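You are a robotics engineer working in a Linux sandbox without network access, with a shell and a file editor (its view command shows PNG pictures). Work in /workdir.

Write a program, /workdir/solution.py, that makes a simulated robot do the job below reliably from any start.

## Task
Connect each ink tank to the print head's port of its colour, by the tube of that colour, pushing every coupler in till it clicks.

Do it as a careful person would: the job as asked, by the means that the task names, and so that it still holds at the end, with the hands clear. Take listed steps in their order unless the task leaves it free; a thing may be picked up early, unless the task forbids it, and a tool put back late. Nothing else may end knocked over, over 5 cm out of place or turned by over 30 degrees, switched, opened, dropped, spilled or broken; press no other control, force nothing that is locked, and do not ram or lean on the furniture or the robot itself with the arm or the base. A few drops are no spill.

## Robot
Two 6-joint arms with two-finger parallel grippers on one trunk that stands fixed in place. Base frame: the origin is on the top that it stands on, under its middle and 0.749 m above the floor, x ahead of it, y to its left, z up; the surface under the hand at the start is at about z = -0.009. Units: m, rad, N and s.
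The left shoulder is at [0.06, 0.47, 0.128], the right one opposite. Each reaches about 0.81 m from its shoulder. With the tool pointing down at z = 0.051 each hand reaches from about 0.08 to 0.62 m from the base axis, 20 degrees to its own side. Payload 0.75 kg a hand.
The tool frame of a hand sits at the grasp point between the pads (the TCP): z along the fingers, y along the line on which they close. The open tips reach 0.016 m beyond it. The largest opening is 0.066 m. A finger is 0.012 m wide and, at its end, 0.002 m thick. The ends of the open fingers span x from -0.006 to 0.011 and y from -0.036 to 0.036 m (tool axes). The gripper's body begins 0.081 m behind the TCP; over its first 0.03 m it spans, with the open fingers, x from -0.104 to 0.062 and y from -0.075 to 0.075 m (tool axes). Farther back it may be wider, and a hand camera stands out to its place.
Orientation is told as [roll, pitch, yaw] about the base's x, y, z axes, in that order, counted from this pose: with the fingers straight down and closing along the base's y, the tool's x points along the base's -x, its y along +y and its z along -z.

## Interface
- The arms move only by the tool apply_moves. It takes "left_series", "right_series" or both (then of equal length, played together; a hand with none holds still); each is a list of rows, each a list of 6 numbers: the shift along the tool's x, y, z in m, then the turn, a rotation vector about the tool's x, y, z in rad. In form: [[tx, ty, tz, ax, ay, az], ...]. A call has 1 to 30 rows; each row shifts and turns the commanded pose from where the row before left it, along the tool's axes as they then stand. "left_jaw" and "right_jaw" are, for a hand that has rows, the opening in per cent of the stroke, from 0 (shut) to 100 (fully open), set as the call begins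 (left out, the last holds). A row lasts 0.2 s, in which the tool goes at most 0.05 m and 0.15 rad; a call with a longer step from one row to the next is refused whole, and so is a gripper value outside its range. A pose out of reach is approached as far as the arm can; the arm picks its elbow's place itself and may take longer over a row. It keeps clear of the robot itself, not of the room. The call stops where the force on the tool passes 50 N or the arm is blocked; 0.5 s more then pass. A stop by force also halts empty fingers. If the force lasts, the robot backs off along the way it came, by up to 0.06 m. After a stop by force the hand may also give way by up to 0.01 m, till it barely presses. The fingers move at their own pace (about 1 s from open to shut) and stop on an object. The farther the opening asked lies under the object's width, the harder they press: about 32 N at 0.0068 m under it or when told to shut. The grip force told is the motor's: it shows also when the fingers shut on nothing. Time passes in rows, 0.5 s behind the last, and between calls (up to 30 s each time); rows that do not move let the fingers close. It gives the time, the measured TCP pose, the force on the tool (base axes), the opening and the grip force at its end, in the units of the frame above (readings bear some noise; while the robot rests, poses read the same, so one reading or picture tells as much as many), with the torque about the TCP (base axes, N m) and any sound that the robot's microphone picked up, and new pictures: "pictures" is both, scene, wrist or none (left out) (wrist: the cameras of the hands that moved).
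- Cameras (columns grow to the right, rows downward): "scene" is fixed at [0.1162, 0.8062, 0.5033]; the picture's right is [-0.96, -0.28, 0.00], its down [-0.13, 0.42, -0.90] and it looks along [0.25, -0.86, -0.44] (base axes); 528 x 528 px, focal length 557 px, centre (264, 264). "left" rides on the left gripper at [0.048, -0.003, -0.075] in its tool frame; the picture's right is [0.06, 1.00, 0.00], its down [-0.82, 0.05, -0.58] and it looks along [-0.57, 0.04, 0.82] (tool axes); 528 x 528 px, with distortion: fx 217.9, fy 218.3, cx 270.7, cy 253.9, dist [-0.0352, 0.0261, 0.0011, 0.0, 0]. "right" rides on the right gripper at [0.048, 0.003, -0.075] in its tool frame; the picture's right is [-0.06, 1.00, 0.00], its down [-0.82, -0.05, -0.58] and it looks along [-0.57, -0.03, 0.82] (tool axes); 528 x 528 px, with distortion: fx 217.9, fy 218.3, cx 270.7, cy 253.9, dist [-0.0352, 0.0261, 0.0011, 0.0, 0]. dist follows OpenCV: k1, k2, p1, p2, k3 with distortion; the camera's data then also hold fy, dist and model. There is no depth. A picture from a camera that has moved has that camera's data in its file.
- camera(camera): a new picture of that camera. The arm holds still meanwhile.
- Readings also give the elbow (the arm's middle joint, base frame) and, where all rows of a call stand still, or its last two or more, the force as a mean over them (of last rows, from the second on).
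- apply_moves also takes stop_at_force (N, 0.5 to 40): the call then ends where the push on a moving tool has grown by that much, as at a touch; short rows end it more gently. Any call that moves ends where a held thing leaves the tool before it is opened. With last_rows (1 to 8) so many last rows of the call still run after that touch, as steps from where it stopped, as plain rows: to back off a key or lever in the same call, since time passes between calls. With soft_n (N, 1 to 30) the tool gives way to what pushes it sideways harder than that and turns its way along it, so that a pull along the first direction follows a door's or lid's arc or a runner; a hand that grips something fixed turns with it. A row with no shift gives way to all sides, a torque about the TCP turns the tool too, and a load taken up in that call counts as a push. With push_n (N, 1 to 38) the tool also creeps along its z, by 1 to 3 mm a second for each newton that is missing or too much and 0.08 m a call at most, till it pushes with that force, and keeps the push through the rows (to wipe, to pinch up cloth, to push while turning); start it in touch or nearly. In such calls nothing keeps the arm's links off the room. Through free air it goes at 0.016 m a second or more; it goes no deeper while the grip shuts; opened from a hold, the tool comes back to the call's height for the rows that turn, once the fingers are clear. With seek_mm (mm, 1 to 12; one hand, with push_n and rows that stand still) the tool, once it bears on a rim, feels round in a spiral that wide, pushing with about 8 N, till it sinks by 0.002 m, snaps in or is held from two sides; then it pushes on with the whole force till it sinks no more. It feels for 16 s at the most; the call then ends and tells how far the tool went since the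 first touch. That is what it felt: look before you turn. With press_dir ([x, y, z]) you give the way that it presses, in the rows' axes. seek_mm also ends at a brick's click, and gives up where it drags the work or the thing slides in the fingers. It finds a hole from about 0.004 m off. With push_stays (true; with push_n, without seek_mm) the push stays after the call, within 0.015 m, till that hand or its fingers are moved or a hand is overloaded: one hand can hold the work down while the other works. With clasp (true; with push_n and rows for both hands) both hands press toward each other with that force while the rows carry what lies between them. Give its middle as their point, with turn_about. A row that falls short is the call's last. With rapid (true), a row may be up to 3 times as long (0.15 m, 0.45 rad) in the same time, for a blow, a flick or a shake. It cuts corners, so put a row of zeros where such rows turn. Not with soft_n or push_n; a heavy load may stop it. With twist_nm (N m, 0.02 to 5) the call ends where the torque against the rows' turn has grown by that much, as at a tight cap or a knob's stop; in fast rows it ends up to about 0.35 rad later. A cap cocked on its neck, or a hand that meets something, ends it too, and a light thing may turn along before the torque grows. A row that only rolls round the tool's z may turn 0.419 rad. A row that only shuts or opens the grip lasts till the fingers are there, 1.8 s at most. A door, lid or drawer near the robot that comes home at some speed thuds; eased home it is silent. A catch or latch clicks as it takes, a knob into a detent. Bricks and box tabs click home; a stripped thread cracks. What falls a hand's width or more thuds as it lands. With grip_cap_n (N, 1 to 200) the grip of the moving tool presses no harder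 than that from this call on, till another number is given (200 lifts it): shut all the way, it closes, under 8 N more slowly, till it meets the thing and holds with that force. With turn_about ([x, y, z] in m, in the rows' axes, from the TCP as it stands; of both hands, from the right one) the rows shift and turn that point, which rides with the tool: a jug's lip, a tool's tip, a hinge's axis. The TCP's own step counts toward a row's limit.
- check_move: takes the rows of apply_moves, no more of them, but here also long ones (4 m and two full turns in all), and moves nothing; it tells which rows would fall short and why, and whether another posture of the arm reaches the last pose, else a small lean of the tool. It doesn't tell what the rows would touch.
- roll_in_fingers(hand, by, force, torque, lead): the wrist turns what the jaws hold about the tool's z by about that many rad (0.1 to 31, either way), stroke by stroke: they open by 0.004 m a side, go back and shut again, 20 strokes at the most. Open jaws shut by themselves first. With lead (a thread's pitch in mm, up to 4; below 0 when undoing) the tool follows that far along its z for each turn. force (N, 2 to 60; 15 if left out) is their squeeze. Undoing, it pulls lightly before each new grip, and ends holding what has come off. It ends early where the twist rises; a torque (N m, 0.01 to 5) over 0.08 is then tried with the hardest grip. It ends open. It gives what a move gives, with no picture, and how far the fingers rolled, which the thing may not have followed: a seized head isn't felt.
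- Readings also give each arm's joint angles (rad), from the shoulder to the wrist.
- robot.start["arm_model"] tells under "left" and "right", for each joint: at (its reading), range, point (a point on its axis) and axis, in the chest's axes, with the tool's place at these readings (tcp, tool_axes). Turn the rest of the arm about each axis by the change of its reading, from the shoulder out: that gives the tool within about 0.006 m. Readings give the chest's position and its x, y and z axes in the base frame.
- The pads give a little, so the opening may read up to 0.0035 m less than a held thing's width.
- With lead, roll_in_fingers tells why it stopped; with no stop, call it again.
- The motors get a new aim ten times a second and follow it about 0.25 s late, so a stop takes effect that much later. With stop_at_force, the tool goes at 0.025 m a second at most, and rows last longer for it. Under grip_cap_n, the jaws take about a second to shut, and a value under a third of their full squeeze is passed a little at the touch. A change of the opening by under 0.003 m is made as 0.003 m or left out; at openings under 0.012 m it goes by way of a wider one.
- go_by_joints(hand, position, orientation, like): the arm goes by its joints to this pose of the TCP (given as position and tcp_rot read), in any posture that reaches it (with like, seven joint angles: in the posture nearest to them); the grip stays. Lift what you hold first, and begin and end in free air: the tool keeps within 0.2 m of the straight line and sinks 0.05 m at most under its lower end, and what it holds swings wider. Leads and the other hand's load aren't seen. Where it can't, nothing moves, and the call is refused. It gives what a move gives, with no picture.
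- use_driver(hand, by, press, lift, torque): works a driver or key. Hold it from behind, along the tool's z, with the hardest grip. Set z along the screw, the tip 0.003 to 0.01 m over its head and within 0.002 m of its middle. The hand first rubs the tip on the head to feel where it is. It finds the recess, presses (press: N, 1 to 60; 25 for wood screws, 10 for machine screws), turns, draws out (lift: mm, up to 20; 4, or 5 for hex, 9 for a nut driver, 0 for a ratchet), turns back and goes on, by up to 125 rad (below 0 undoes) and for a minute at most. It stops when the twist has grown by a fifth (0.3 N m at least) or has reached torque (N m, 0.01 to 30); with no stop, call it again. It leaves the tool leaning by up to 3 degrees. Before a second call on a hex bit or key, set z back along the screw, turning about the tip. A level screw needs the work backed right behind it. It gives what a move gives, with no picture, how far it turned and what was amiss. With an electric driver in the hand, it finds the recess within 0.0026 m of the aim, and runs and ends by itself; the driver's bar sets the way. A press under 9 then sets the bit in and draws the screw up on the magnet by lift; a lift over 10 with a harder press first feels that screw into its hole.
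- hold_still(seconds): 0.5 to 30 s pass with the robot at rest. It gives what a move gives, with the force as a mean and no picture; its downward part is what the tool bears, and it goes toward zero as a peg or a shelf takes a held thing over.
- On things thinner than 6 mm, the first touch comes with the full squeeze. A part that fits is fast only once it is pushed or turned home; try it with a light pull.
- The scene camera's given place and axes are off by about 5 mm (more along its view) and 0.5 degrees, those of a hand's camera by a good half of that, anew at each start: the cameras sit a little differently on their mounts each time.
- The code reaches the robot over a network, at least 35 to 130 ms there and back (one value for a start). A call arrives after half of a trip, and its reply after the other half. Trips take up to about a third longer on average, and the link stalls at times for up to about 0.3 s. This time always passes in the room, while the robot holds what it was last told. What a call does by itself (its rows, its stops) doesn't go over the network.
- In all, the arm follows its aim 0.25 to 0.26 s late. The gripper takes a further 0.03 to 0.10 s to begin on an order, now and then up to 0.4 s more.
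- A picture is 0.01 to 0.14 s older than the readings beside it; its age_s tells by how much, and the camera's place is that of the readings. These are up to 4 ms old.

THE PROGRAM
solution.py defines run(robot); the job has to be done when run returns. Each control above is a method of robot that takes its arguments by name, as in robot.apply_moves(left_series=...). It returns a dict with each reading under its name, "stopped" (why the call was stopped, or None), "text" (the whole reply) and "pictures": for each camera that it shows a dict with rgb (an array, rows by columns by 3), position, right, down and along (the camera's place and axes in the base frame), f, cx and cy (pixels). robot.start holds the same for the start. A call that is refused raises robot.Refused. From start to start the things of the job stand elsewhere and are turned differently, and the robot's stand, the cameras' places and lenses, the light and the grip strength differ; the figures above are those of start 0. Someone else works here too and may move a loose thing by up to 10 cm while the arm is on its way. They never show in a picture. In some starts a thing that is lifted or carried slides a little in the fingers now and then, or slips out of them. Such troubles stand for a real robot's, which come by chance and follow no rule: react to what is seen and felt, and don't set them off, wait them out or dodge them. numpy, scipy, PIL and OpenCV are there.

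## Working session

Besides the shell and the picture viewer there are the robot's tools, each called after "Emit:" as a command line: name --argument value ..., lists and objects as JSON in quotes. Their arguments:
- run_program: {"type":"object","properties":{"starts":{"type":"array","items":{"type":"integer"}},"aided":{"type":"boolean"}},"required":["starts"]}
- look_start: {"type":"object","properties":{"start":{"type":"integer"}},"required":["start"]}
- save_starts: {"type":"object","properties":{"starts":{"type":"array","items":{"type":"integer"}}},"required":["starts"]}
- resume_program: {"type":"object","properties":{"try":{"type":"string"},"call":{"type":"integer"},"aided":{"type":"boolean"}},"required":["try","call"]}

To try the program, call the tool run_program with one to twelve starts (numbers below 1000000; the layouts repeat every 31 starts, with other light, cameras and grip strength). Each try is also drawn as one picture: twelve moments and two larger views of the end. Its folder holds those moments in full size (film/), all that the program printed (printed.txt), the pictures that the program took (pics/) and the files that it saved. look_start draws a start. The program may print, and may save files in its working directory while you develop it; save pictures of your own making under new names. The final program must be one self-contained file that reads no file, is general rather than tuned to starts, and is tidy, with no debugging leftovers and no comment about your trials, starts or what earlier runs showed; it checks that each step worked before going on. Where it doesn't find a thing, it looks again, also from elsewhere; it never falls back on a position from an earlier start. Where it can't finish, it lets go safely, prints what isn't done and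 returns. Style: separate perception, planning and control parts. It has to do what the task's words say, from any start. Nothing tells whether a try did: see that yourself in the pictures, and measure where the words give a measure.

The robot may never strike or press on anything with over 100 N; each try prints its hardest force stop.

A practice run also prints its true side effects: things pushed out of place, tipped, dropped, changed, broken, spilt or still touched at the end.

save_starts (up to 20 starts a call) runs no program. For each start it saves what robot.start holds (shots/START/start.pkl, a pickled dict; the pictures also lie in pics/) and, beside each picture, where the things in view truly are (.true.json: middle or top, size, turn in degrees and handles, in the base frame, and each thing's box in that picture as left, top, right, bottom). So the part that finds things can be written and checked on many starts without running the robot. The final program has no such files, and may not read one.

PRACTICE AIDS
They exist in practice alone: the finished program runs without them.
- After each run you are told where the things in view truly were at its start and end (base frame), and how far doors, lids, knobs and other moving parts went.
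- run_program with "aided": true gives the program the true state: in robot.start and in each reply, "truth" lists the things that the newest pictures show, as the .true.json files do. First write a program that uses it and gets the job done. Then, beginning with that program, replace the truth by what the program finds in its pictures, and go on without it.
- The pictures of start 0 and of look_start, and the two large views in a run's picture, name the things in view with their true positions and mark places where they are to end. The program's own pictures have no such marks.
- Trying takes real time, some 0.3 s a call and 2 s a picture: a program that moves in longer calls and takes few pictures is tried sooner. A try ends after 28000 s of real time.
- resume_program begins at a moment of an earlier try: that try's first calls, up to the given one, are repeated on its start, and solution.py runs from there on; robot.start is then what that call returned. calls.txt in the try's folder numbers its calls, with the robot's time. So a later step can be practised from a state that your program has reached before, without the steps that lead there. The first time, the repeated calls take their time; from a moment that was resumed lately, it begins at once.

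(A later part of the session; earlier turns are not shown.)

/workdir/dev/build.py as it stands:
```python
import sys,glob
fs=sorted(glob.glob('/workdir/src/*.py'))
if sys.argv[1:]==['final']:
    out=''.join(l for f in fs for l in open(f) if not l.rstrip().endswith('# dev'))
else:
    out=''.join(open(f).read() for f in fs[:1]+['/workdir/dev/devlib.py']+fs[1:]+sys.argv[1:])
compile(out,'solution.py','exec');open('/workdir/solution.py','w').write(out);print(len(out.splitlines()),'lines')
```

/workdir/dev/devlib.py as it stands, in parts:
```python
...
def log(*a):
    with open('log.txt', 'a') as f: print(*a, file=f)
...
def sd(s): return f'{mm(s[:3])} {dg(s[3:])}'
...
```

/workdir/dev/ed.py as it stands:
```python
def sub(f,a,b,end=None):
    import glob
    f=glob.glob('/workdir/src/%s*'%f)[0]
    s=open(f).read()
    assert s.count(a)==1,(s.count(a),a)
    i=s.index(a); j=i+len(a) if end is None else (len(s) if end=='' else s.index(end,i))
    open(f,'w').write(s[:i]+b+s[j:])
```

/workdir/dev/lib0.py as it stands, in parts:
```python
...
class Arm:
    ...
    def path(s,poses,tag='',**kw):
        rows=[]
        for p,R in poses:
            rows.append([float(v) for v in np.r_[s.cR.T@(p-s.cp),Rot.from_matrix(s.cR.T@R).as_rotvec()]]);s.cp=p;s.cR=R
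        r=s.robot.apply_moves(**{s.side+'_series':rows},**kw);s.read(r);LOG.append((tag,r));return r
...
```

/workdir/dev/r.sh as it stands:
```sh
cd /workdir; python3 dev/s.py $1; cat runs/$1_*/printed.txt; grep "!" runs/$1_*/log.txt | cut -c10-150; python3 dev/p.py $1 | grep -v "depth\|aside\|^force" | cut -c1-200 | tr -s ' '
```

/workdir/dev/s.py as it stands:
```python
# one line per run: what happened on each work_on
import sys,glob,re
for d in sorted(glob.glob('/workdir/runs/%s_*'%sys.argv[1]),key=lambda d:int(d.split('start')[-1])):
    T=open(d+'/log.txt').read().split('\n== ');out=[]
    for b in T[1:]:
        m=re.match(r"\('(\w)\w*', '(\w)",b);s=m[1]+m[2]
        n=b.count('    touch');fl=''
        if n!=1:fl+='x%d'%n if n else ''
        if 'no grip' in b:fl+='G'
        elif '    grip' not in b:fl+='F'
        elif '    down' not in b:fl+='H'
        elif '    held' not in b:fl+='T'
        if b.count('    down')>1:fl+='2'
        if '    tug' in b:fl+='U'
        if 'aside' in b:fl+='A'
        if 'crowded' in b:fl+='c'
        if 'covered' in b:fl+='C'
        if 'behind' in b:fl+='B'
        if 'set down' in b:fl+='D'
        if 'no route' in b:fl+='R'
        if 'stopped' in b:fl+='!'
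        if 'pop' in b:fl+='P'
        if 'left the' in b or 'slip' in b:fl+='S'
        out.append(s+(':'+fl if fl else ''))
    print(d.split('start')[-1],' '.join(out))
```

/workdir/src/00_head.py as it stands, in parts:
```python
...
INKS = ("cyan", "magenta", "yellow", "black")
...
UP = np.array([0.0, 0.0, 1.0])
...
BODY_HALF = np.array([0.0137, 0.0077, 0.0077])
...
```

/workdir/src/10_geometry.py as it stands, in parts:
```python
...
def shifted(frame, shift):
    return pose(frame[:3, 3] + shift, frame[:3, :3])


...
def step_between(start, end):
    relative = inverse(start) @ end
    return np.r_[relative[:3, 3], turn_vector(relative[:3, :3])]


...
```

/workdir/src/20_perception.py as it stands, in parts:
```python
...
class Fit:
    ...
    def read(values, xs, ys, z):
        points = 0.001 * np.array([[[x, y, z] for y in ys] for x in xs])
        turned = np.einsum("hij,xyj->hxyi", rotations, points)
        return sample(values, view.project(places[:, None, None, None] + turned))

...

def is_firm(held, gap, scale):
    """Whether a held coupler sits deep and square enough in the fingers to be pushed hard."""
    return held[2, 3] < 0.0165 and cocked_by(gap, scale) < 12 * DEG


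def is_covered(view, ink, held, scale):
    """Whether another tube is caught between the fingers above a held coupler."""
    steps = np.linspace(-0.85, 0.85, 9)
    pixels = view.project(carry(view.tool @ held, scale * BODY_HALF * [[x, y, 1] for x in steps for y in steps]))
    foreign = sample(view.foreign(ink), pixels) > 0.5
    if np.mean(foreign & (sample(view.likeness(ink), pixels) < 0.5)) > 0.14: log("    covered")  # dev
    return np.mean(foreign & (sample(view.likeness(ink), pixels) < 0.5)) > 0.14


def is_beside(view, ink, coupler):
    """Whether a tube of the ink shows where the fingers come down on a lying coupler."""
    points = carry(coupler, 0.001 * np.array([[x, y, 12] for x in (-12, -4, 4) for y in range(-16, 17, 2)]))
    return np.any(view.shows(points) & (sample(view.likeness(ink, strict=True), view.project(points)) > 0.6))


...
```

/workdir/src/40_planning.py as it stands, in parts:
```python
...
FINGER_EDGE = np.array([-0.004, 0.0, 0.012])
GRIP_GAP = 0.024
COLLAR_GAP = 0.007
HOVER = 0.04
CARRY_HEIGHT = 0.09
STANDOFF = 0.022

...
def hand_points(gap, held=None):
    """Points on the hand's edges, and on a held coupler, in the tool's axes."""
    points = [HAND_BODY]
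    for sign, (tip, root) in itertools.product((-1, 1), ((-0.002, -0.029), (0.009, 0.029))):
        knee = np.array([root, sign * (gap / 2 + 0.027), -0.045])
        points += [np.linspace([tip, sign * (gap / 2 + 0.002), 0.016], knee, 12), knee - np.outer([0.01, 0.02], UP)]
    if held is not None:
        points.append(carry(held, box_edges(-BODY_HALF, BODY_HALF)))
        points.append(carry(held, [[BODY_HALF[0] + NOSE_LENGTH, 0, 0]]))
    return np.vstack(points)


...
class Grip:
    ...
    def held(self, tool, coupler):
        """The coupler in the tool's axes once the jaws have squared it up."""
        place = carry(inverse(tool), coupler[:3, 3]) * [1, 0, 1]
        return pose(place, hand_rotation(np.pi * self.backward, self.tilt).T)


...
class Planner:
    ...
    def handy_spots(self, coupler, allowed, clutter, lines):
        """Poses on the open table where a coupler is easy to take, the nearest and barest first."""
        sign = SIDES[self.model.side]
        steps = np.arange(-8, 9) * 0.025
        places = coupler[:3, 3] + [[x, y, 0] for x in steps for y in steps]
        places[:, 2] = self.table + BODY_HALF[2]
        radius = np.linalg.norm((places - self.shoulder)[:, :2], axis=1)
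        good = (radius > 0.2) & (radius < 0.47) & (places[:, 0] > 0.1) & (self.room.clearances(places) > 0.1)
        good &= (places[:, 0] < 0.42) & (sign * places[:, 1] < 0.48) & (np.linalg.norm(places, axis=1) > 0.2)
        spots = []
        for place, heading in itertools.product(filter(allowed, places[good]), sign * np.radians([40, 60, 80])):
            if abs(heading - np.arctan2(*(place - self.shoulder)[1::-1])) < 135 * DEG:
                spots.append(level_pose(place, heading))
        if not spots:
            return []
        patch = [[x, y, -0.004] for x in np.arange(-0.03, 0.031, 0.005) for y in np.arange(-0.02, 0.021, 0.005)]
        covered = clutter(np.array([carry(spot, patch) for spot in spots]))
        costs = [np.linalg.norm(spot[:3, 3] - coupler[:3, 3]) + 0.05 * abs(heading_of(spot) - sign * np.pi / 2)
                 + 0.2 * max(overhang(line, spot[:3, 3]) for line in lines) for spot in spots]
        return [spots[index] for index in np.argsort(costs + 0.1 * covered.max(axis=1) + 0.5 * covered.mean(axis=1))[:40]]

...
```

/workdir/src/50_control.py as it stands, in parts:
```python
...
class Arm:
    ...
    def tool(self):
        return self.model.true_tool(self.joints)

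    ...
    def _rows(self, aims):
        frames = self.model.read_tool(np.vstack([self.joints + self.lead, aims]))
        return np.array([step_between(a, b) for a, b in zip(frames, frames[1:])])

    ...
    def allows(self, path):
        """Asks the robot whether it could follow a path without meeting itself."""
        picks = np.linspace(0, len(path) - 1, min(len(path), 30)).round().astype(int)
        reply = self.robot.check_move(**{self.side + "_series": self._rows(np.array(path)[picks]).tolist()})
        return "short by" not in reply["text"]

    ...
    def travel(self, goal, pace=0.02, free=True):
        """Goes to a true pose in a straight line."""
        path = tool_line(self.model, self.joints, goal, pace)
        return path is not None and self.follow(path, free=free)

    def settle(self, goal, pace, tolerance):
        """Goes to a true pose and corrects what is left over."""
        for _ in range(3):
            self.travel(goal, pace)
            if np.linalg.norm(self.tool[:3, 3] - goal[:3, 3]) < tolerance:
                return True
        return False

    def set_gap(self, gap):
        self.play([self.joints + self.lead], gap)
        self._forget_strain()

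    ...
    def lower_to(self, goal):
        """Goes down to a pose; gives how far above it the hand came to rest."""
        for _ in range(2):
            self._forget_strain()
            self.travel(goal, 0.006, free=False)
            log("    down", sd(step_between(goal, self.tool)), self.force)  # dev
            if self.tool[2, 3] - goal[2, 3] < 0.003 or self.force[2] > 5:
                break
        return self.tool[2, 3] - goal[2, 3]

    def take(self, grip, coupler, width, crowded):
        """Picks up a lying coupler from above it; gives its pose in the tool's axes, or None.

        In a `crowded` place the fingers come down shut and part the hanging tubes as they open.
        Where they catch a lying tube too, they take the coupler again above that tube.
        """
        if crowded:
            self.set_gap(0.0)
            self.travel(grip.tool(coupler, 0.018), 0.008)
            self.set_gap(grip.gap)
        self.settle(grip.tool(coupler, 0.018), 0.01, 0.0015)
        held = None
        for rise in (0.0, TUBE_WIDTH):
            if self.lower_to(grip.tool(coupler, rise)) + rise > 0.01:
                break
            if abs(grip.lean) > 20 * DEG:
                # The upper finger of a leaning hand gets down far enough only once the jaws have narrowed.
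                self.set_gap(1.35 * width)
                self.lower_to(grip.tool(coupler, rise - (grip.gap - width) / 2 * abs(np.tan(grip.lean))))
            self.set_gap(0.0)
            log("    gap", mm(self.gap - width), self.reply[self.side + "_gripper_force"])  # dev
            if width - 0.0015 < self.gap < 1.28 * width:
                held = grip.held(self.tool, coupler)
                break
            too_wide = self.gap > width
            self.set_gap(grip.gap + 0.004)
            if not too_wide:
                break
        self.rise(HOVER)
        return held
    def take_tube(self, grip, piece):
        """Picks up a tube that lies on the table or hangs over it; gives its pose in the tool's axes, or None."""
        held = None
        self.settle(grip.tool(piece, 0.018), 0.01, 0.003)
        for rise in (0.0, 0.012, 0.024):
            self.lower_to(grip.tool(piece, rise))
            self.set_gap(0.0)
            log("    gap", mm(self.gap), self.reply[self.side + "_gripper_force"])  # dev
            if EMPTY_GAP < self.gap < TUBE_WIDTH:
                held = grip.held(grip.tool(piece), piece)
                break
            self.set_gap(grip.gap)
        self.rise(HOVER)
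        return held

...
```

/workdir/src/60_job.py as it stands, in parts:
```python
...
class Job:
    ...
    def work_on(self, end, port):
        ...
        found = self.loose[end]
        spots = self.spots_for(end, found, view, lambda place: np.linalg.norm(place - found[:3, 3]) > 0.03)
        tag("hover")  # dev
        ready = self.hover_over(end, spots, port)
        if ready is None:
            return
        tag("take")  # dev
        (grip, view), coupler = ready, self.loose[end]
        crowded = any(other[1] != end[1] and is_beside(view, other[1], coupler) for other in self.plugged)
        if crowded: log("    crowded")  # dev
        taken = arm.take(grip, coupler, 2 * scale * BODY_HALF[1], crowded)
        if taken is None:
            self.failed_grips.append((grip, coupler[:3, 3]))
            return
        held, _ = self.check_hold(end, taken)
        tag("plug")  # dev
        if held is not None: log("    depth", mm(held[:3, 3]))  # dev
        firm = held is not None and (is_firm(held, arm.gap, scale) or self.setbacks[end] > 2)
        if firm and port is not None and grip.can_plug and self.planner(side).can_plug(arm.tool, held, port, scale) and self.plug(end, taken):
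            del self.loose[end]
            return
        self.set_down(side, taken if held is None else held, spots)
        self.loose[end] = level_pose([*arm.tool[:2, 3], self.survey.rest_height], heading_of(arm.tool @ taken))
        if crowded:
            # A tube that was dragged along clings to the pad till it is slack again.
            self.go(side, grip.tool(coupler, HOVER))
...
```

View /workdir/view/m.png

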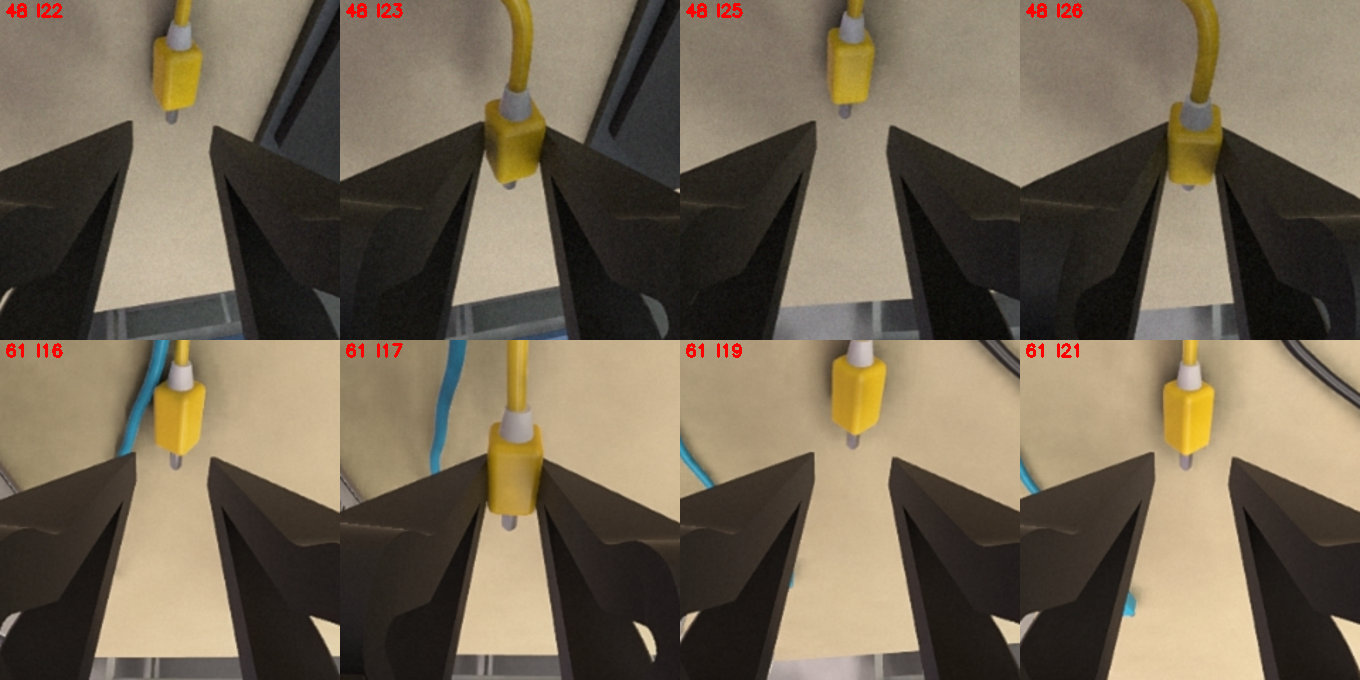

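```bash
cd /workdir && cat > /tmp/c.py <<'EOF'
import sys,glob,re,numpy as np
F=[]
for d in sorted(sum((glob.glob('/workdir/runs/%s_*'%a) for a in sys.argv[1:]),[])):
    for i,b in enumerate(open(d+'/log.txt').read().split('\n== ')[1:],1):
        c=[float(x) for x in re.findall(r'held .* (\S+)\n',b)]
        if c and c[0]>11 and 'touch' in b:
            print(d[14:].replace('_start','/'),i,[round(x) for x in c],'x%d'%b.count('touch'),'B' if 'behind' in b else '','D' if 'set down' in b else '','!' if '!' in b else '',end=' | ')
        for m in re.findall(r'down \[(.*?)\] \[.*?\] \[(.*?)\]\n    gap',b):F.append([float(m[0].split()[2]),float(m[1].split()[2])])
F=np.array(F);print();print(len(F),np.percentile(F,[1,5,25,50,75,90,95,99,100],axis=0).T.round(1))
EOF
python3 /tmp/c.py 015 016 017 018 019 020 021
```

```text
Traceback (most recent call last):
  File "/tmp/c.py", line 5, in <module>
    c=[float(x) for x in re.findall(r'held .* (\S+)\n',b)]
       ~~~~~^^^
ValueError: could not convert string to float: "one']"
```

```bash
cd /workdir && sed -i "s/r'held \.\* /r'held \\\\[.* /" /tmp/c.py && python3 /tmp/c.py 016 017 018 019 020 021
```

```text
017/16 1 [11, 11] x1    | 017/18 1 [16, 16] x1    | 018/24 14 [18, 18, 0] x2    | 018/28 13 [23, 23] x1    | 019/28 5 [11, 11] x1    | 
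431 [[-6.3 -3.6 -1.2 -0.5  0.   0.5  0.9  1.4  1.6]
 [ 0.3  1.8  2.7  3.3  4.5  9.5 12.7 21.6 28.8]]
```

```bash
cd /workdir && cat > /tmp/e4.py <<'EOF'
exec(open('/workdir/dev/ed.py').read())
sub('20','def is_firm(','','def is_covered(')
sub('60','(is_firm(held, arm.gap, scale) or','(held[2, 3] < FINGER_REACH or')
sub('40','''GRIP_GAP = 0.024
''','''FINGER_REACH = 0.016
GRIP_GAP = 0.024
''')
sub('40','(gap / 2 + 0.002), 0.016], knee','(gap / 2 + 0.002), FINGER_REACH], knee')
sub('40','good = (radius > 0.2) &','good = (radius > 0.23) &')
sub('60','''        crowded = any(other[1] != end[1] and''','''        beside = {ink for ink in INKS if ink != end[1] and is_beside(view, ink, coupler)}
        if any(ink in beside for _, ink in self.plugged):
            log("    crowded")  # dev
            arm.part_tubes(grip, coupler)
        taken = arm.take(grip, coupler, 2 * scale * BODY_HALF[1], tube_beside=bool(beside))
''','''        if taken is None:''')
sub('50','''    def take(self, grip, coupler, width, crowded):''','''    def part_tubes(self, grip, coupler):
        """Comes down over a coupler with shut fingers, which push hanging tubes aside as they open."""
        self.set_gap(0.0)
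        self.travel(grip.tool(coupler, LOW_HOVER), 0.008)
        self.set_gap(grip.gap)

    def take(self, grip, coupler, width, tube_beside):
        """Picks up a lying coupler from above it; gives its pose in the tool's axes, or None.

        Jaws that stay too wide hold the coupler by its edges, or have caught a
        tube beside it too; then they take it again above that tube.
        """
''','''        self.settle(grip.tool(coupler, 0.018)''')
sub('50','self.settle(grip.tool(coupler, 0.018)','self.settle(grip.tool(coupler, LOW_HOVER)')
sub('50','self.settle(grip.tool(piece, 0.018)','self.settle(grip.tool(piece, LOW_HOVER)')
sub('40','''HOVER = 0.04
''','''HOVER = 0.04
LOW_HOVER = 0.018
''')
sub('50','''self.gap < 1.28 * width:''','''self.gap < width * (1.28 if tube_beside and not rise else 1.42):''')
sub('50','''        return self.tool[2, 3] - goal[2, 3]
''','''        shortfall = self.tool[2, 3] - goal[2, 3]
        if self.force[2] > 12:
            self.travel(shifted(self.tool, 0.001 * UP), free=False)
            log("    eased", sd(step_between(goal, self.tool)), self.force)  # dev
        return shortfall
''')
sub('50','''"""Goes down to a pose; gives how far above it the hand came to rest."""''','''"""Goes down to a pose and eases off if it bears on something; gives how far it fell short."""''')
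sub('50','''        """Asks the robot whether it could follow a path without meeting itself."""
        picks = np.linspace(0, len(path) - 1, min(len(path), 30)).round().astype(int)
        reply = self.robot.check_move(**{self.side + "_series": self._rows(np.array(path)[picks]).tolist()})
''','''        """Asks the robot whether it could follow a path, and fold a little more, without meeting itself."""
        picks = np.linspace(0, len(path) - 1, min(len(path), 29)).round().astype(int)
        aims = np.vstack([np.array(path)[picks], path[-1] + [0, 0.025, 0.02, 0, 0, 0]])
        reply = self.robot.check_move(**{self.side + "_series": self._rows(aims).tolist()})
''')
EOF
python3 /tmp/e4.py && python3 dev/build.py && sed -i "s/if b.count('    down')>1:fl+='2'/if b.count('    gap')>1:fl+='2'\n        if 'eased' in b:fl+='e'/" dev/s.py
```

```text
1894 lines
```

Emit:
run_program --starts '[34,35,41,42,51,92,110,76,54,36]'

```text
start 34: the simulator could not run this start; take another

start 35: the simulator could not run this start; take another

start 41: the simulator could not run this start; take another

start 42: the program crashed; ended at 159 s after 76 calls; force stops 0; side effects: none; picture: runs/022_start42/film.png
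truly, at the start (base frame, m): magenta ink tube middle [0.16, 0.05, -0.002]; magenta coupler middle [0.117, 0.305, 0.003], turned 89.0 degrees; magenta coupler middle [0.112, -0.2, 0.003], turned 51.0 degrees; black ink tube middle [0.207, 0.16, -0.002]; black coupler middle [0.209, 0.422, 0.003], turned 78.0 degrees; black coupler middle [0.275, -0.083, 0.003], turned 174.0 degrees; cyan ink tube middle [0.306, 0.025, -0.002]; cyan coupler middle [0.274, 0.287, 0.003], turned 85.0 degrees; cyan coupler middle [0.339, -0.237, 0.003], turned 90.0 degrees; yellow ink tube middle [0.358, 0.122, -0.002]; yellow coupler middle [0.384, 0.376, 0.003], turned 96.0 degrees; yellow coupler middle [0.4, -0.117, 0.003], turned -104.0 degrees
truly, at the end (base frame, m): magenta ink tube middle [0.16, 0.05, -0.002]; magenta coupler middle [0.117, 0.305, 0.003], turned 89.0 degrees; magenta coupler middle [0.112, -0.2, 0.003], turned 51.0 degrees; black ink tube middle [0.207, 0.16, -0.002]; black coupler middle [0.209, 0.422, 0.003], turned 78.0 degrees; black coupler middle [0.275, -0.083, 0.003], turned 174.0 degrees; cyan ink tube middle [0.306, 0.025, -0.002]; cyan coupler middle [0.274, 0.287, 0.003], turned 85.0 degrees; cyan coupler middle [0.339, -0.237, 0.003], turned 90.0 degrees; yellow ink tube middle [0.346, 0.217, -0.002]; yellow coupler middle [0.359, 0.475, 0.003], turned 54.0 degrees; yellow coupler middle [0.389, -0.035, 0.003], turned -138.0 degrees; table sign middle [0.632, 0.658, 0.044], turned -71.0 degrees
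Not done: the cyan tube is not connected to the tank.
Not done: the magenta tube is not connected to the tank.
Not done: the yellow tube is not connected to the tank.
Not done: the black tube is not connected to the tank.
Not done: the cyan tube is not connected to the print head.
Not done: the magenta tube is not connected to the print head.
Not done: the yellow tube is not connected to the print head.
Not done: the black tube is not connected to the print head.
Traceback (most recent call last):
  File "solution.py", line 1891, in run
    job.connect()
    ~~~~~~~~~~~^^
  File "solution.py", line 1871, in connect
    self.step(end)
    ~~~~~~~~~^^^^^
  File "solution.py", line 1855, in step
    self.work_on(end, self.port(end))
    ~~~~~~~~~~~~^^^^^^^^^^^^^^^^^^^^^
  File "solution.py", line 1797, in work_on
    if crowded:
       ^^^^^^^
NameError: name 'crowded' is not defined

start 51: the program crashed; ended at 422 s after 199 calls; force stops 0; side effects: none; picture: runs/022_start51/film.png
truly, at the start (base frame, m): magenta ink tube middle [0.189, 0.001, 0.003]; magenta coupler middle [0.183, 0.255, 0.007], turned -29.0 degrees; magenta coupler middle [0.17, -0.261, 0.007], turned 104.0 degrees; black ink tube middle [0.268, 0.102, 0.003]; black coupler middle [0.208, 0.346, 0.007], turned -89.0 degrees; black coupler middle [0.222, -0.15, 0.007], turned -71.0 degrees; cyan ink tube middle [0.29, 0.032, 0.003]; cyan coupler middle [0.282, 0.297, 0.007], turned 84.0 degrees; cyan coupler middle [0.297, -0.232, 0.007], turned 87.0 degrees; yellow ink tube middle [0.341, -0.038, 0.003]; yellow coupler middle [0.317, 0.193, 0.007], turned 52.0 degrees; yellow coupler middle [0.374, -0.249, 0.008], turned -110.0 degrees
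truly, at the end (base frame, m): magenta ink tube middle [0.173, 0.002, 0.003]; magenta coupler middle [0.182, 0.254, 0.007], turned -47.0 degrees; magenta coupler middle [0.17, -0.261, 0.007], turned 101.0 degrees; black ink tube middle [0.246, 0.016, 0.013]; black coupler middle [0.394, 0.128, 0.049], turned 159.0 degrees; black coupler middle [0.27, -0.213, 0.007], turned -155.0 degrees; cyan ink tube middle [0.295, 0.101, 0.021]; cyan coupler middle [0.381, 0.29, 0.048], turned 32.0 degrees; cyan coupler middle [0.408, -0.068, 0.048], turned -146.0 degrees; yellow ink tube middle [0.268, 0.06, 0.024]; yellow coupler middle [0.39, 0.182, 0.049], turned -7.0 degrees; yellow coupler middle [0.405, -0.024, 0.049], turned 108.0 degrees; table sign middle [0.621, 0.599, 0.047], turned -72.0 degrees; leaf print fabric bolt middle [0.686, -0.439, 0.025], turned 1.0 degrees
Not done: the magenta tube is not connected to the tank.
Not done: the magenta tube is not connected to the print head.
Not done: the black tube is not connected to the print head.
Traceback (most recent call last):
  File "solution.py", line 1891, in run
    job.connect()
    ~~~~~~~~~~~^^
  File "solution.py", line 1871, in connect
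    self.step(end)
    ~~~~~~~~~^^^^^
  File "solution.py", line 1855, in step
    self.work_on(end, self.port(end))
    ~~~~~~~~~~~~^^^^^^^^^^^^^^^^^^^^^
  File "solution.py", line 1797, in work_on
    if crowded:
       ^^^^^^^
NameError: name 'crowded' is not defined

start 92: the program crashed; ended at 163 s after 77 calls; force stops 0; side effects: none; picture: runs/022_start92/film.png
truly, at the start (base frame, m): magenta ink tube middle [0.116, -0.013, 0.001]; magenta coupler middle [0.09, 0.242, 0.005], turned 89.0 degrees; magenta coupler middle [0.029, -0.245, 0.005], turned 25.0 degrees; black ink tube middle [0.169, 0.141, 0.002]; black coupler middle [0.169, 0.394, 0.005], turned 107.0 degrees; black coupler middle [0.099, -0.109, 0.005], turned -100.0 degrees; cyan ink tube middle [0.319, 0.159, 0.001]; cyan coupler middle [0.38, 0.41, 0.005], turned 36.0 degrees; cyan coupler middle [0.331, -0.102, 0.005], turned 94.0 degrees; yellow ink tube middle [0.296, -0.015, 0.001]; yellow coupler middle [0.282, 0.247, 0.005], turned 101.0 degrees; yellow coupler middle [0.37, -0.25, 0.005], turned 59.0 degrees; leaf print fabric bolt middle [0.54, -0.449, 0.021], turned -10.0 degrees
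truly, at the end (base frame, m): magenta ink tube middle [0.116, -0.013, 0.001]; magenta coupler middle [0.09, 0.242, 0.005], turned 89.0 degrees; magenta coupler middle [0.029, -0.245, 0.005], turned 25.0 degrees; black ink tube middle [0.169, 0.141, 0.002]; black coupler middle [0.169, 0.394, 0.005], turned 107.0 degrees; black coupler middle [0.099, -0.109, 0.005], turned -100.0 degrees; cyan ink tube middle [0.268, 0.174, 0.003]; cyan coupler middle [0.379, 0.411, 0.005], turned 42.0 degrees; cyan coupler middle [0.196, -0.074, 0.005], turned 146.0 degrees; yellow ink tube middle [0.296, -0.015, 0.001]; yellow coupler middle [0.282, 0.247, 0.005], turned 91.0 degrees; yellow coupler middle [0.37, -0.25, 0.005], turned 60.0 degrees; leaf print fabric bolt middle [0.54, -0.449, 0.021], turned -10.0 degrees; table sign middle [0.669, 0.583, 0.049], turned -83.0 degrees
Not done: the cyan tube is not connected to the tank.
Not done: the magenta tube is not connected to the tank.
Not done: the yellow tube is not connected to the tank.
Not done: the black tube is not connected to the tank.
Not done: the cyan tube is not connected to the print head.
Not done: the magenta tube is not connected to the print head.
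Not done: the yellow tube is not connected to the print head.
Not done: the black tube is not connected to the print head.
Traceback (most recent call last):
  File "solution.py", line 1891, in run
    job.connect()
    ~~~~~~~~~~~^^
  File "solution.py", line 1871, in connect
    self.step(end)
    ~~~~~~~~~^^^^^
  File "solution.py", line 1855, in step
    self.work_on(end, self.port(end))
    ~~~~~~~~~~~~^^^^^^^^^^^^^^^^^^^^^
  File "solution.py", line 1797, in work_on
    if crowded:
       ^^^^^^^
NameError: name 'crowded' is not defined

start 110: the program crashed; ended at 168 s after 75 calls; force stops 0; side effects: none; picture: runs/022_start110/film.png
truly, at the start (base frame, m): magenta ink tube middle [0.152, 0.101, -0.003]; magenta coupler middle [0.204, 0.358, 0.001], turned -5.0 degrees; magenta coupler middle [0.14, -0.16, 0.001], turned 91.0 degrees; black ink tube middle [0.272, 0.065, -0.003]; black coupler middle [0.257, 0.324, 0.006], turned 140.0 degrees; black coupler middle [0.279, -0.196, 0.001], turned 107.0 degrees; cyan ink tube middle [0.379, 0.229, -0.003]; cyan coupler middle [0.359, 0.49, 0.001], turned 76.0 degrees; cyan coupler middle [0.386, -0.034, 0.001], turned 84.0 degrees; yellow ink tube middle [0.322, 0.156, -0.002]; yellow coupler middle [0.225, 0.375, 0.003], turned 6.0 degrees; yellow coupler middle [0.377, -0.098, 0.002], turned -171.0 degrees
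truly, at the end (base frame, m): magenta ink tube middle [0.152, 0.101, -0.003]; magenta coupler middle [0.204, 0.358, 0.001], turned -5.0 degrees; magenta coupler middle [0.14, -0.16, 0.001], turned 91.0 degrees; black ink tube middle [0.272, 0.065, -0.003]; black coupler middle [0.258, 0.324, 0.006], turned 133.0 degrees; black coupler middle [0.279, -0.196, 0.001], turned 109.0 degrees; cyan ink tube middle [0.313, 0.162, -0.002]; cyan coupler middle [0.365, 0.418, 0.001], turned 35.0 degrees; cyan coupler middle [0.305, -0.096, 0.001], turned 141.0 degrees; yellow ink tube middle [0.322, 0.155, -0.002]; yellow coupler middle [0.225, 0.376, 0.003], turned 6.0 degrees; yellow coupler middle [0.383, -0.098, 0.002], turned -169.0 degrees
Not done: the cyan tube is not connected to the tank.
Not done: the magenta tube is not connected to the tank.
Not done: the yellow tube is not connected to the tank.
Not done: the black tube is not connected to the tank.
Not done: the cyan tube is not connected to the print head.
Not done: the magenta tube is not connected to the print head.
Not done: the yellow tube is not connected to the print head.
Not done: the black tube is not connected to the print head.
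Traceback (most recent call last):
  File "solution.py", line 1891, in run
    job.connect()
    ~~~~~~~~~~~^^
  File "solution.py", line 1871, in connect
    self.step(end)
    ~~~~~~~~~^^^^^
  File "solution.py", line 1855, in step
    self.work_on(end, self.port(end))
    ~~~~~~~~~~~~^^^^^^^^^^^^^^^^^^^^^
  File "solution.py", line 1797, in work_on
    if crowded:
       ^^^^^^^
NameError: name 'crowded' is not defined

start 76: the program crashed; ended at 152 s after 74 calls; force stops 0; side effects: none; picture: runs/022_start76/film.png
truly, at the start (base frame, m): magenta ink tube middle [0.141, -0.132, -0.003]; magenta coupler middle [0.031, 0.1, 0.001], turned -176.0 degrees; magenta coupler middle [0.282, -0.326, 0.002], turned -74.0 degrees; black ink tube middle [0.171, -0.041, -0.003]; black coupler middle [0.185, 0.209, 0.001], turned -35.0 degrees; black coupler middle [0.23, -0.295, 0.001], turned -83.0 degrees; cyan ink tube middle [0.333, -0.088, -0.003]; cyan coupler middle [0.285, 0.169, 0.002], turned -77.0 degrees; cyan coupler middle [0.311, -0.345, 0.001], turned 45.0 degrees; yellow ink tube middle [0.335, 0.036, -0.003]; yellow coupler middle [0.225, 0.272, 0.001], turned -89.0 degrees; yellow coupler middle [0.412, -0.211, 0.001], turned 65.0 degrees
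truly, at the end (base frame, m): magenta ink tube middle [0.141, -0.132, -0.003]; magenta coupler middle [0.031, 0.1, 0.001], turned -176.0 degrees; magenta coupler middle [0.282, -0.326, 0.002], turned -74.0 degrees; black ink tube middle [0.171, -0.041, -0.003]; black coupler middle [0.185, 0.209, 0.001], turned -35.0 degrees; black coupler middle [0.23, -0.295, 0.001], turned -83.0 degrees; cyan ink tube middle [0.33, -0.091, -0.002]; cyan coupler middle [0.285, 0.167, 0.002], turned -83.0 degrees; cyan coupler middle [0.311, -0.348, 0.001], turned 44.0 degrees; yellow ink tube middle [0.334, -0.064, -0.001]; yellow coupler middle [0.259, 0.185, 0.001], turned -89.0 degrees; yellow coupler middle [0.412, -0.312, 0.001], turned -66.0 degrees; table sign middle [0.584, 0.585, 0.045], turned -70.0 degrees
Not done: the cyan tube is not connected to the tank.
Not done: the magenta tube is not connected to the tank.
Not done: the yellow tube is not connected to the tank.
Not done: the black tube is not connected to the tank.
Not done: the cyan tube is not connected to the print head.
Not done: the magenta tube is not connected to the print head.
Not done: the yellow tube is not connected to the print head.
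Not done: the black tube is not connected to the print head.
Traceback (most recent call last):
  File "solution.py", line 1891, in run
    job.connect()
    ~~~~~~~~~~~^^
  File "solution.py", line 1871, in connect
    self.step(end)
    ~~~~~~~~~^^^^^
  File "solution.py", line 1855, in step
    self.work_on(end, self.port(end))
    ~~~~~~~~~~~~^^^^^^^^^^^^^^^^^^^^^
  File "solution.py", line 1797, in work_on
    if crowded:
       ^^^^^^^
NameError: name 'crowded' is not defined

start 54: the program crashed; ended at 158 s after 74 calls; force stops 0; side effects: none; picture: runs/022_start54/film.png
truly, at the start (base frame, m): magenta ink tube middle [0.171, 0.009, -0.001]; magenta coupler middle [0.211, 0.27, 0.004], turned 71.0 degrees; magenta coupler middle [0.122, -0.251, 0.004], turned 83.0 degrees; black ink tube middle [0.323, 0.154, -0.001]; black coupler middle [0.256, 0.409, 0.004], turned 128.0 degrees; black coupler middle [0.385, -0.103, 0.004], turned 106.0 degrees; cyan ink tube middle [0.29, 0.071, -0.001]; cyan coupler middle [0.271, 0.329, 0.004], turned 97.0 degrees; cyan coupler middle [0.332, -0.181, 0.004], turned 122.0 degrees; yellow ink tube middle [0.32, 0.069, 0.004]; yellow coupler middle [0.341, 0.301, 0.004], turned -135.0 degrees; yellow coupler middle [0.427, -0.158, 0.004], turned -69.0 degrees
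truly, at the end (base frame, m): magenta ink tube middle [0.171, 0.009, -0.001]; magenta coupler middle [0.211, 0.27, 0.004], turned 71.0 degrees; magenta coupler middle [0.122, -0.251, 0.004], turned 83.0 degrees; black ink tube middle [0.323, 0.154, -0.001]; black coupler middle [0.256, 0.409, 0.004], turned 114.0 degrees; black coupler middle [0.375, -0.106, 0.004], turned 101.0 degrees; cyan ink tube middle [0.297, 0.071, -0.001]; cyan coupler middle [0.271, 0.329, 0.004], turned 57.0 degrees; cyan coupler middle [0.331, -0.186, 0.004], turned 113.0 degrees; yellow ink tube middle [0.324, 0.023, 0.0]; yellow coupler middle [0.313, 0.282, 0.004], turned -103.0 degrees; yellow coupler middle [0.377, -0.233, 0.004], turned 125.0 degrees; table sign middle [0.614, 0.644, 0.048], turned -71.0 degrees
Not done: the cyan tube is not connected to the tank.
Not done: the magenta tube is not connected to the tank.
Not done: the yellow tube is not connected to the tank.
Not done: the black tube is not connected to the tank.
Not done: the cyan tube is not connected to the print head.
Not done: the magenta tube is not connected to the print head.
Not done: the yellow tube is not connected to the print head.
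Not done: the black tube is not connected to the print head.
Traceback (most recent call last):
  File "solution.py", line 1891, in run
    job.connect()
    ~~~~~~~~~~~^^
  File "solution.py", line 1871, in connect
    self.step(end)
    ~~~~~~~~~^^^^^
  File "solution.py", line 1855, in step
    self.work_on(end, self.port(end))
    ~~~~~~~~~~~~^^^^^^^^^^^^^^^^^^^^^
  File "solution.py", line 1797, in work_on
    if crowded:
       ^^^^^^^
NameError: name 'crowded' is not defined

start 36: the simulator could not run this start; take another
```

```bash
cd /workdir && bash dev/r.sh 022; grep -h -B1 eased runs/022_*/log.txt | tr -s ' ' | grep -v "^--" | head -20
```

```text
34 
35 
Not done: the cyan tube is not connected to the tank.
Not done: the magenta tube is not connected to the tank.
Not done: the yellow tube is not connected to the tank.
Not done: the black tube is not connected to the tank.
Not done: the cyan tube is not connected to the print head.
Not done: the magenta tube is not connected to the print head.
Not done: the yellow tube is not connected to the print head.
Not done: the black tube is not connected to the print head.
Traceback (most recent call last):
  File "solution.py", line 1891, in run
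    job.connect()
    ~~~~~~~~~~~^^
  File "solution.py", line 1871, in connect
    self.step(end)
    ~~~~~~~~~^^^^^
  File "solution.py", line 1855, in step
    self.work_on(end, self.port(end))
    ~~~~~~~~~~~~^^^^^^^^^^^^^^^^^^^^^
  File "solution.py", line 1797, in work_on
    if crowded:
       ^^^^^^^
NameError: name 'crowded' is not defined
Not done: the cyan tube is not connected to the tank.
Not done: the magenta tube is not connected to the tank.
Not done: the yellow tube is not connected to the tank.
Not done: the black tube is not connected to the tank.
Not done: the cyan tube is not connected to the print head.
Not done: the magenta tube is not connected to the print head.
Not done: the yellow tube is not connected to the print head.
Not done: the black tube is not connected to the print head.
Traceback (most recent call last):
  File "solution.py", line 1891, in run
    job.connect()
    ~~~~~~~~~~~^^
  File "solution.py", line 1871, in connect
    self.step(end)
    ~~~~~~~~~^^^^^
  File "solution.py", line 1855, in step
    self.work_on(end, self.port(end))
    ~~~~~~~~~~~~^^^^^^^^^^^^^^^^^^^^^
  File "solution.py", line 1797, in work_on
    if crowded:
       ^^^^^^^
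NameError: name 'crowded' is not defined
Not done: the magenta tube is not connected to the tank.
Not done: the magenta tube is not connected to the print head.
Not done: the black tube is not connected to the print head.
Traceback (most recent call last):
  File "solution.py", line 1891, in run
    job.connect()
    ~~~~~~~~~~~^^
  File "solution.py", line 1871, in connect
    self.step(end)
    ~~~~~~~~~^^^^^
  File "solution.py", line 1855, in step
    self.work_on(end, self.port(end))
    ~~~~~~~~~~~~^^^^^^^^^^^^^^^^^^^^^
  File "solution.py", line 1797, in work_on
    if crowded:
       ^^^^^^^
NameError: name 'crowded' is not defined
Not done: the cyan tube is not connected to the tank.
Not done: the magenta tube is not connected to the tank.
Not done: the yellow tube is not connected to the tank.
Not done: the black tube is not connected to the tank.
Not done: the cyan tube is not connected to the print head.
Not done: the magenta tube is not connected to the print head.
Not done: the yellow tube is not connected to the print head.
Not done: the black tube is not connected to the print head.
Traceback (most recent call last):
  File "solution.py", line 1891, in run
    job.connect()
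    ~~~~~~~~~~~^^
  File "solution.py", line 1871, in connect
    self.step(end)
    ~~~~~~~~~^^^^^
  File "solution.py", line 1855, in step
    self.work_on(end, self.port(end))
    ~~~~~~~~~~~~^^^^^^^^^^^^^^^^^^^^^
  File "solution.py", line 1797, in work_on
    if crowded:
       ^^^^^^^
NameError: name 'crowded' is not defined
Not done: the cyan tube is not connected to the tank.
Not done: the magenta tube is not connected to the tank.
Not done: the yellow tube is not connected to the tank.
Not done: the black tube is not connected to the tank.
Not done: the cyan tube is not connected to the print head.
Not done: the magenta tube is not connected to the print head.
Not done: the yellow tube is not connected to the print head.
Not done: the black tube is not connected to the print head.
Traceback (most recent call last):
  File "solution.py", line 1891, in run
    job.connect()
    ~~~~~~~~~~~^^
  File "solution.py", line 1871, in connect
    self.step(end)
    ~~~~~~~~~^^^^^
  File "solution.py", line 1855, in step
    self.work_on(end, self.port(end))
    ~~~~~~~~~~~~^^^^^^^^^^^^^^^^^^^^^
  File "solution.py", line 1797, in work_on
    if crowded:
       ^^^^^^^
NameError: name 'crowded' is not defined
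Not done: the cyan tube is not connected to the tank.
Not done: the magenta tube is not connected to the tank.
Not done: the yellow tube is not connected to the tank.
Not done: the black tube is not connected to the tank.
Not done: the cyan tube is not connected to the print head.
Not done: the magenta tube is not connected to the print head.
Not done: the yellow tube is not connected to the print head.
Not done: the black tube is not connected to the print head.
Traceback (most recent call last):
  File "solution.py", line 1891, in run
    job.connect()
    ~~~~~~~~~~~^^
  File "solution.py", line 1871, in connect
    self.step(end)
    ~~~~~~~~~^^^^^
  File "solution.py", line 1855, in step
    self.work_on(end, self.port(end))
    ~~~~~~~~~~~~^^^^^^^^^^^^^^^^^^^^^
  File "solution.py", line 1797, in work_on
    if crowded:
       ^^^^^^^
NameError: name 'crowded' is not defined
Traceback (most recent call last):
  File "/workdir/dev/s.py", line 4, in <module>
    T=open(d+'/log.txt').read().split('\n== ');out=[]
      ~~~~^^^^^^^^^^^^^^
FileNotFoundError: [Errno 2] No such file or directory: '/workdir/runs/022_start36/log.txt'
Traceback (most recent call last):
  File "/workdir/dev/p.py", line 6, in <module>
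    for i,b in enumerate(open(d+'/log.txt').read().split('\n== ')[1:],1):
                         ~~~~^^^^^^^^^^^^^^
FileNotFoundError: [Errno 2] No such file or directory: '/workdir/runs/022_start36/log.txt'
```

```bash
cd /workdir && cat dev/build.py dev/ed.py dev/r.sh && cat dev/s.py && wc -l src/*
```

```text
import sys,glob
fs=sorted(glob.glob('/workdir/src/*.py'))
if sys.argv[1:]==['final']:
    out=''.join(l for f in fs for l in open(f) if not l.rstrip().endswith('# dev'))
else:
    out=''.join(open(f).read() for f in fs[:1]+['/workdir/dev/devlib.py']+fs[1:]+sys.argv[1:])
compile(out,'solution.py','exec');open('/workdir/solution.py','w').write(out);print(len(out.splitlines()),'lines')
def sub(f,a,b,end=None):
    import glob
    f=glob.glob('/workdir/src/%s*'%f)[0]
    s=open(f).read()
    assert s.count(a)==1,(s.count(a),a)
    i=s.index(a); j=i+len(a) if end is None else (len(s) if end=='' else s.index(end,i))
    open(f,'w').write(s[:i]+b+s[j:])
cd /workdir; python3 dev/s.py $1; cat runs/$1_*/printed.txt; grep "!" runs/$1_*/log.txt | cut -c10-150; python3 dev/p.py $1 | grep -v "depth\|aside\|^force" | cut -c1-200 | tr -s ' '
# one line per run: what happened on each work_on
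import sys,glob,re
for d in sorted(glob.glob('/workdir/runs/%s_*'%sys.argv[1]),key=lambda d:int(d.split('start')[-1])):
    T=open(d+'/log.txt').read().split('\n== ');out=[]
    for b in T[1:]:
        m=re.match(r"\('(\w)\w*', '(\w)",b);s=m[1]+m[2]
        n=b.count('    touch');fl=''
        if n!=1:fl+='x%d'%n if n else ''
        if 'no grip' in b:fl+='G'
        elif '    grip' not in b:fl+='F'
        elif '    down' not in b:fl+='H'
        elif '    held' not in b:fl+='T'
        if b.count('    gap')>1:fl+='2'
        if 'eased' in b:fl+='e'
        if '    tug' in b:fl+='U'
        if 'aside' in b:fl+='A'
        if 'crowded' in b:fl+='c'
        if 'covered' in b:fl+='C'
        if 'behind' in b:fl+='B'
        if 'set down' in b:fl+='D'
        if 'no route' in b:fl+='R'
        if 'stopped' in b:fl+='!'
        if 'pop' in b:fl+='P'
        if 'left the' in b or 'slip' in b:fl+='S'
        out.append(s+(':'+fl if fl else ''))
    print(d.split('start')[-1],' '.join(out))
   36 src/00_head.py
  147 src/10_geometry.py
  482 src/20_perception.py
  120 src/30_calibration.py
  334 src/40_planning.py
  246 src/50_control.py
  496 src/60_job.py
 1861 total
```

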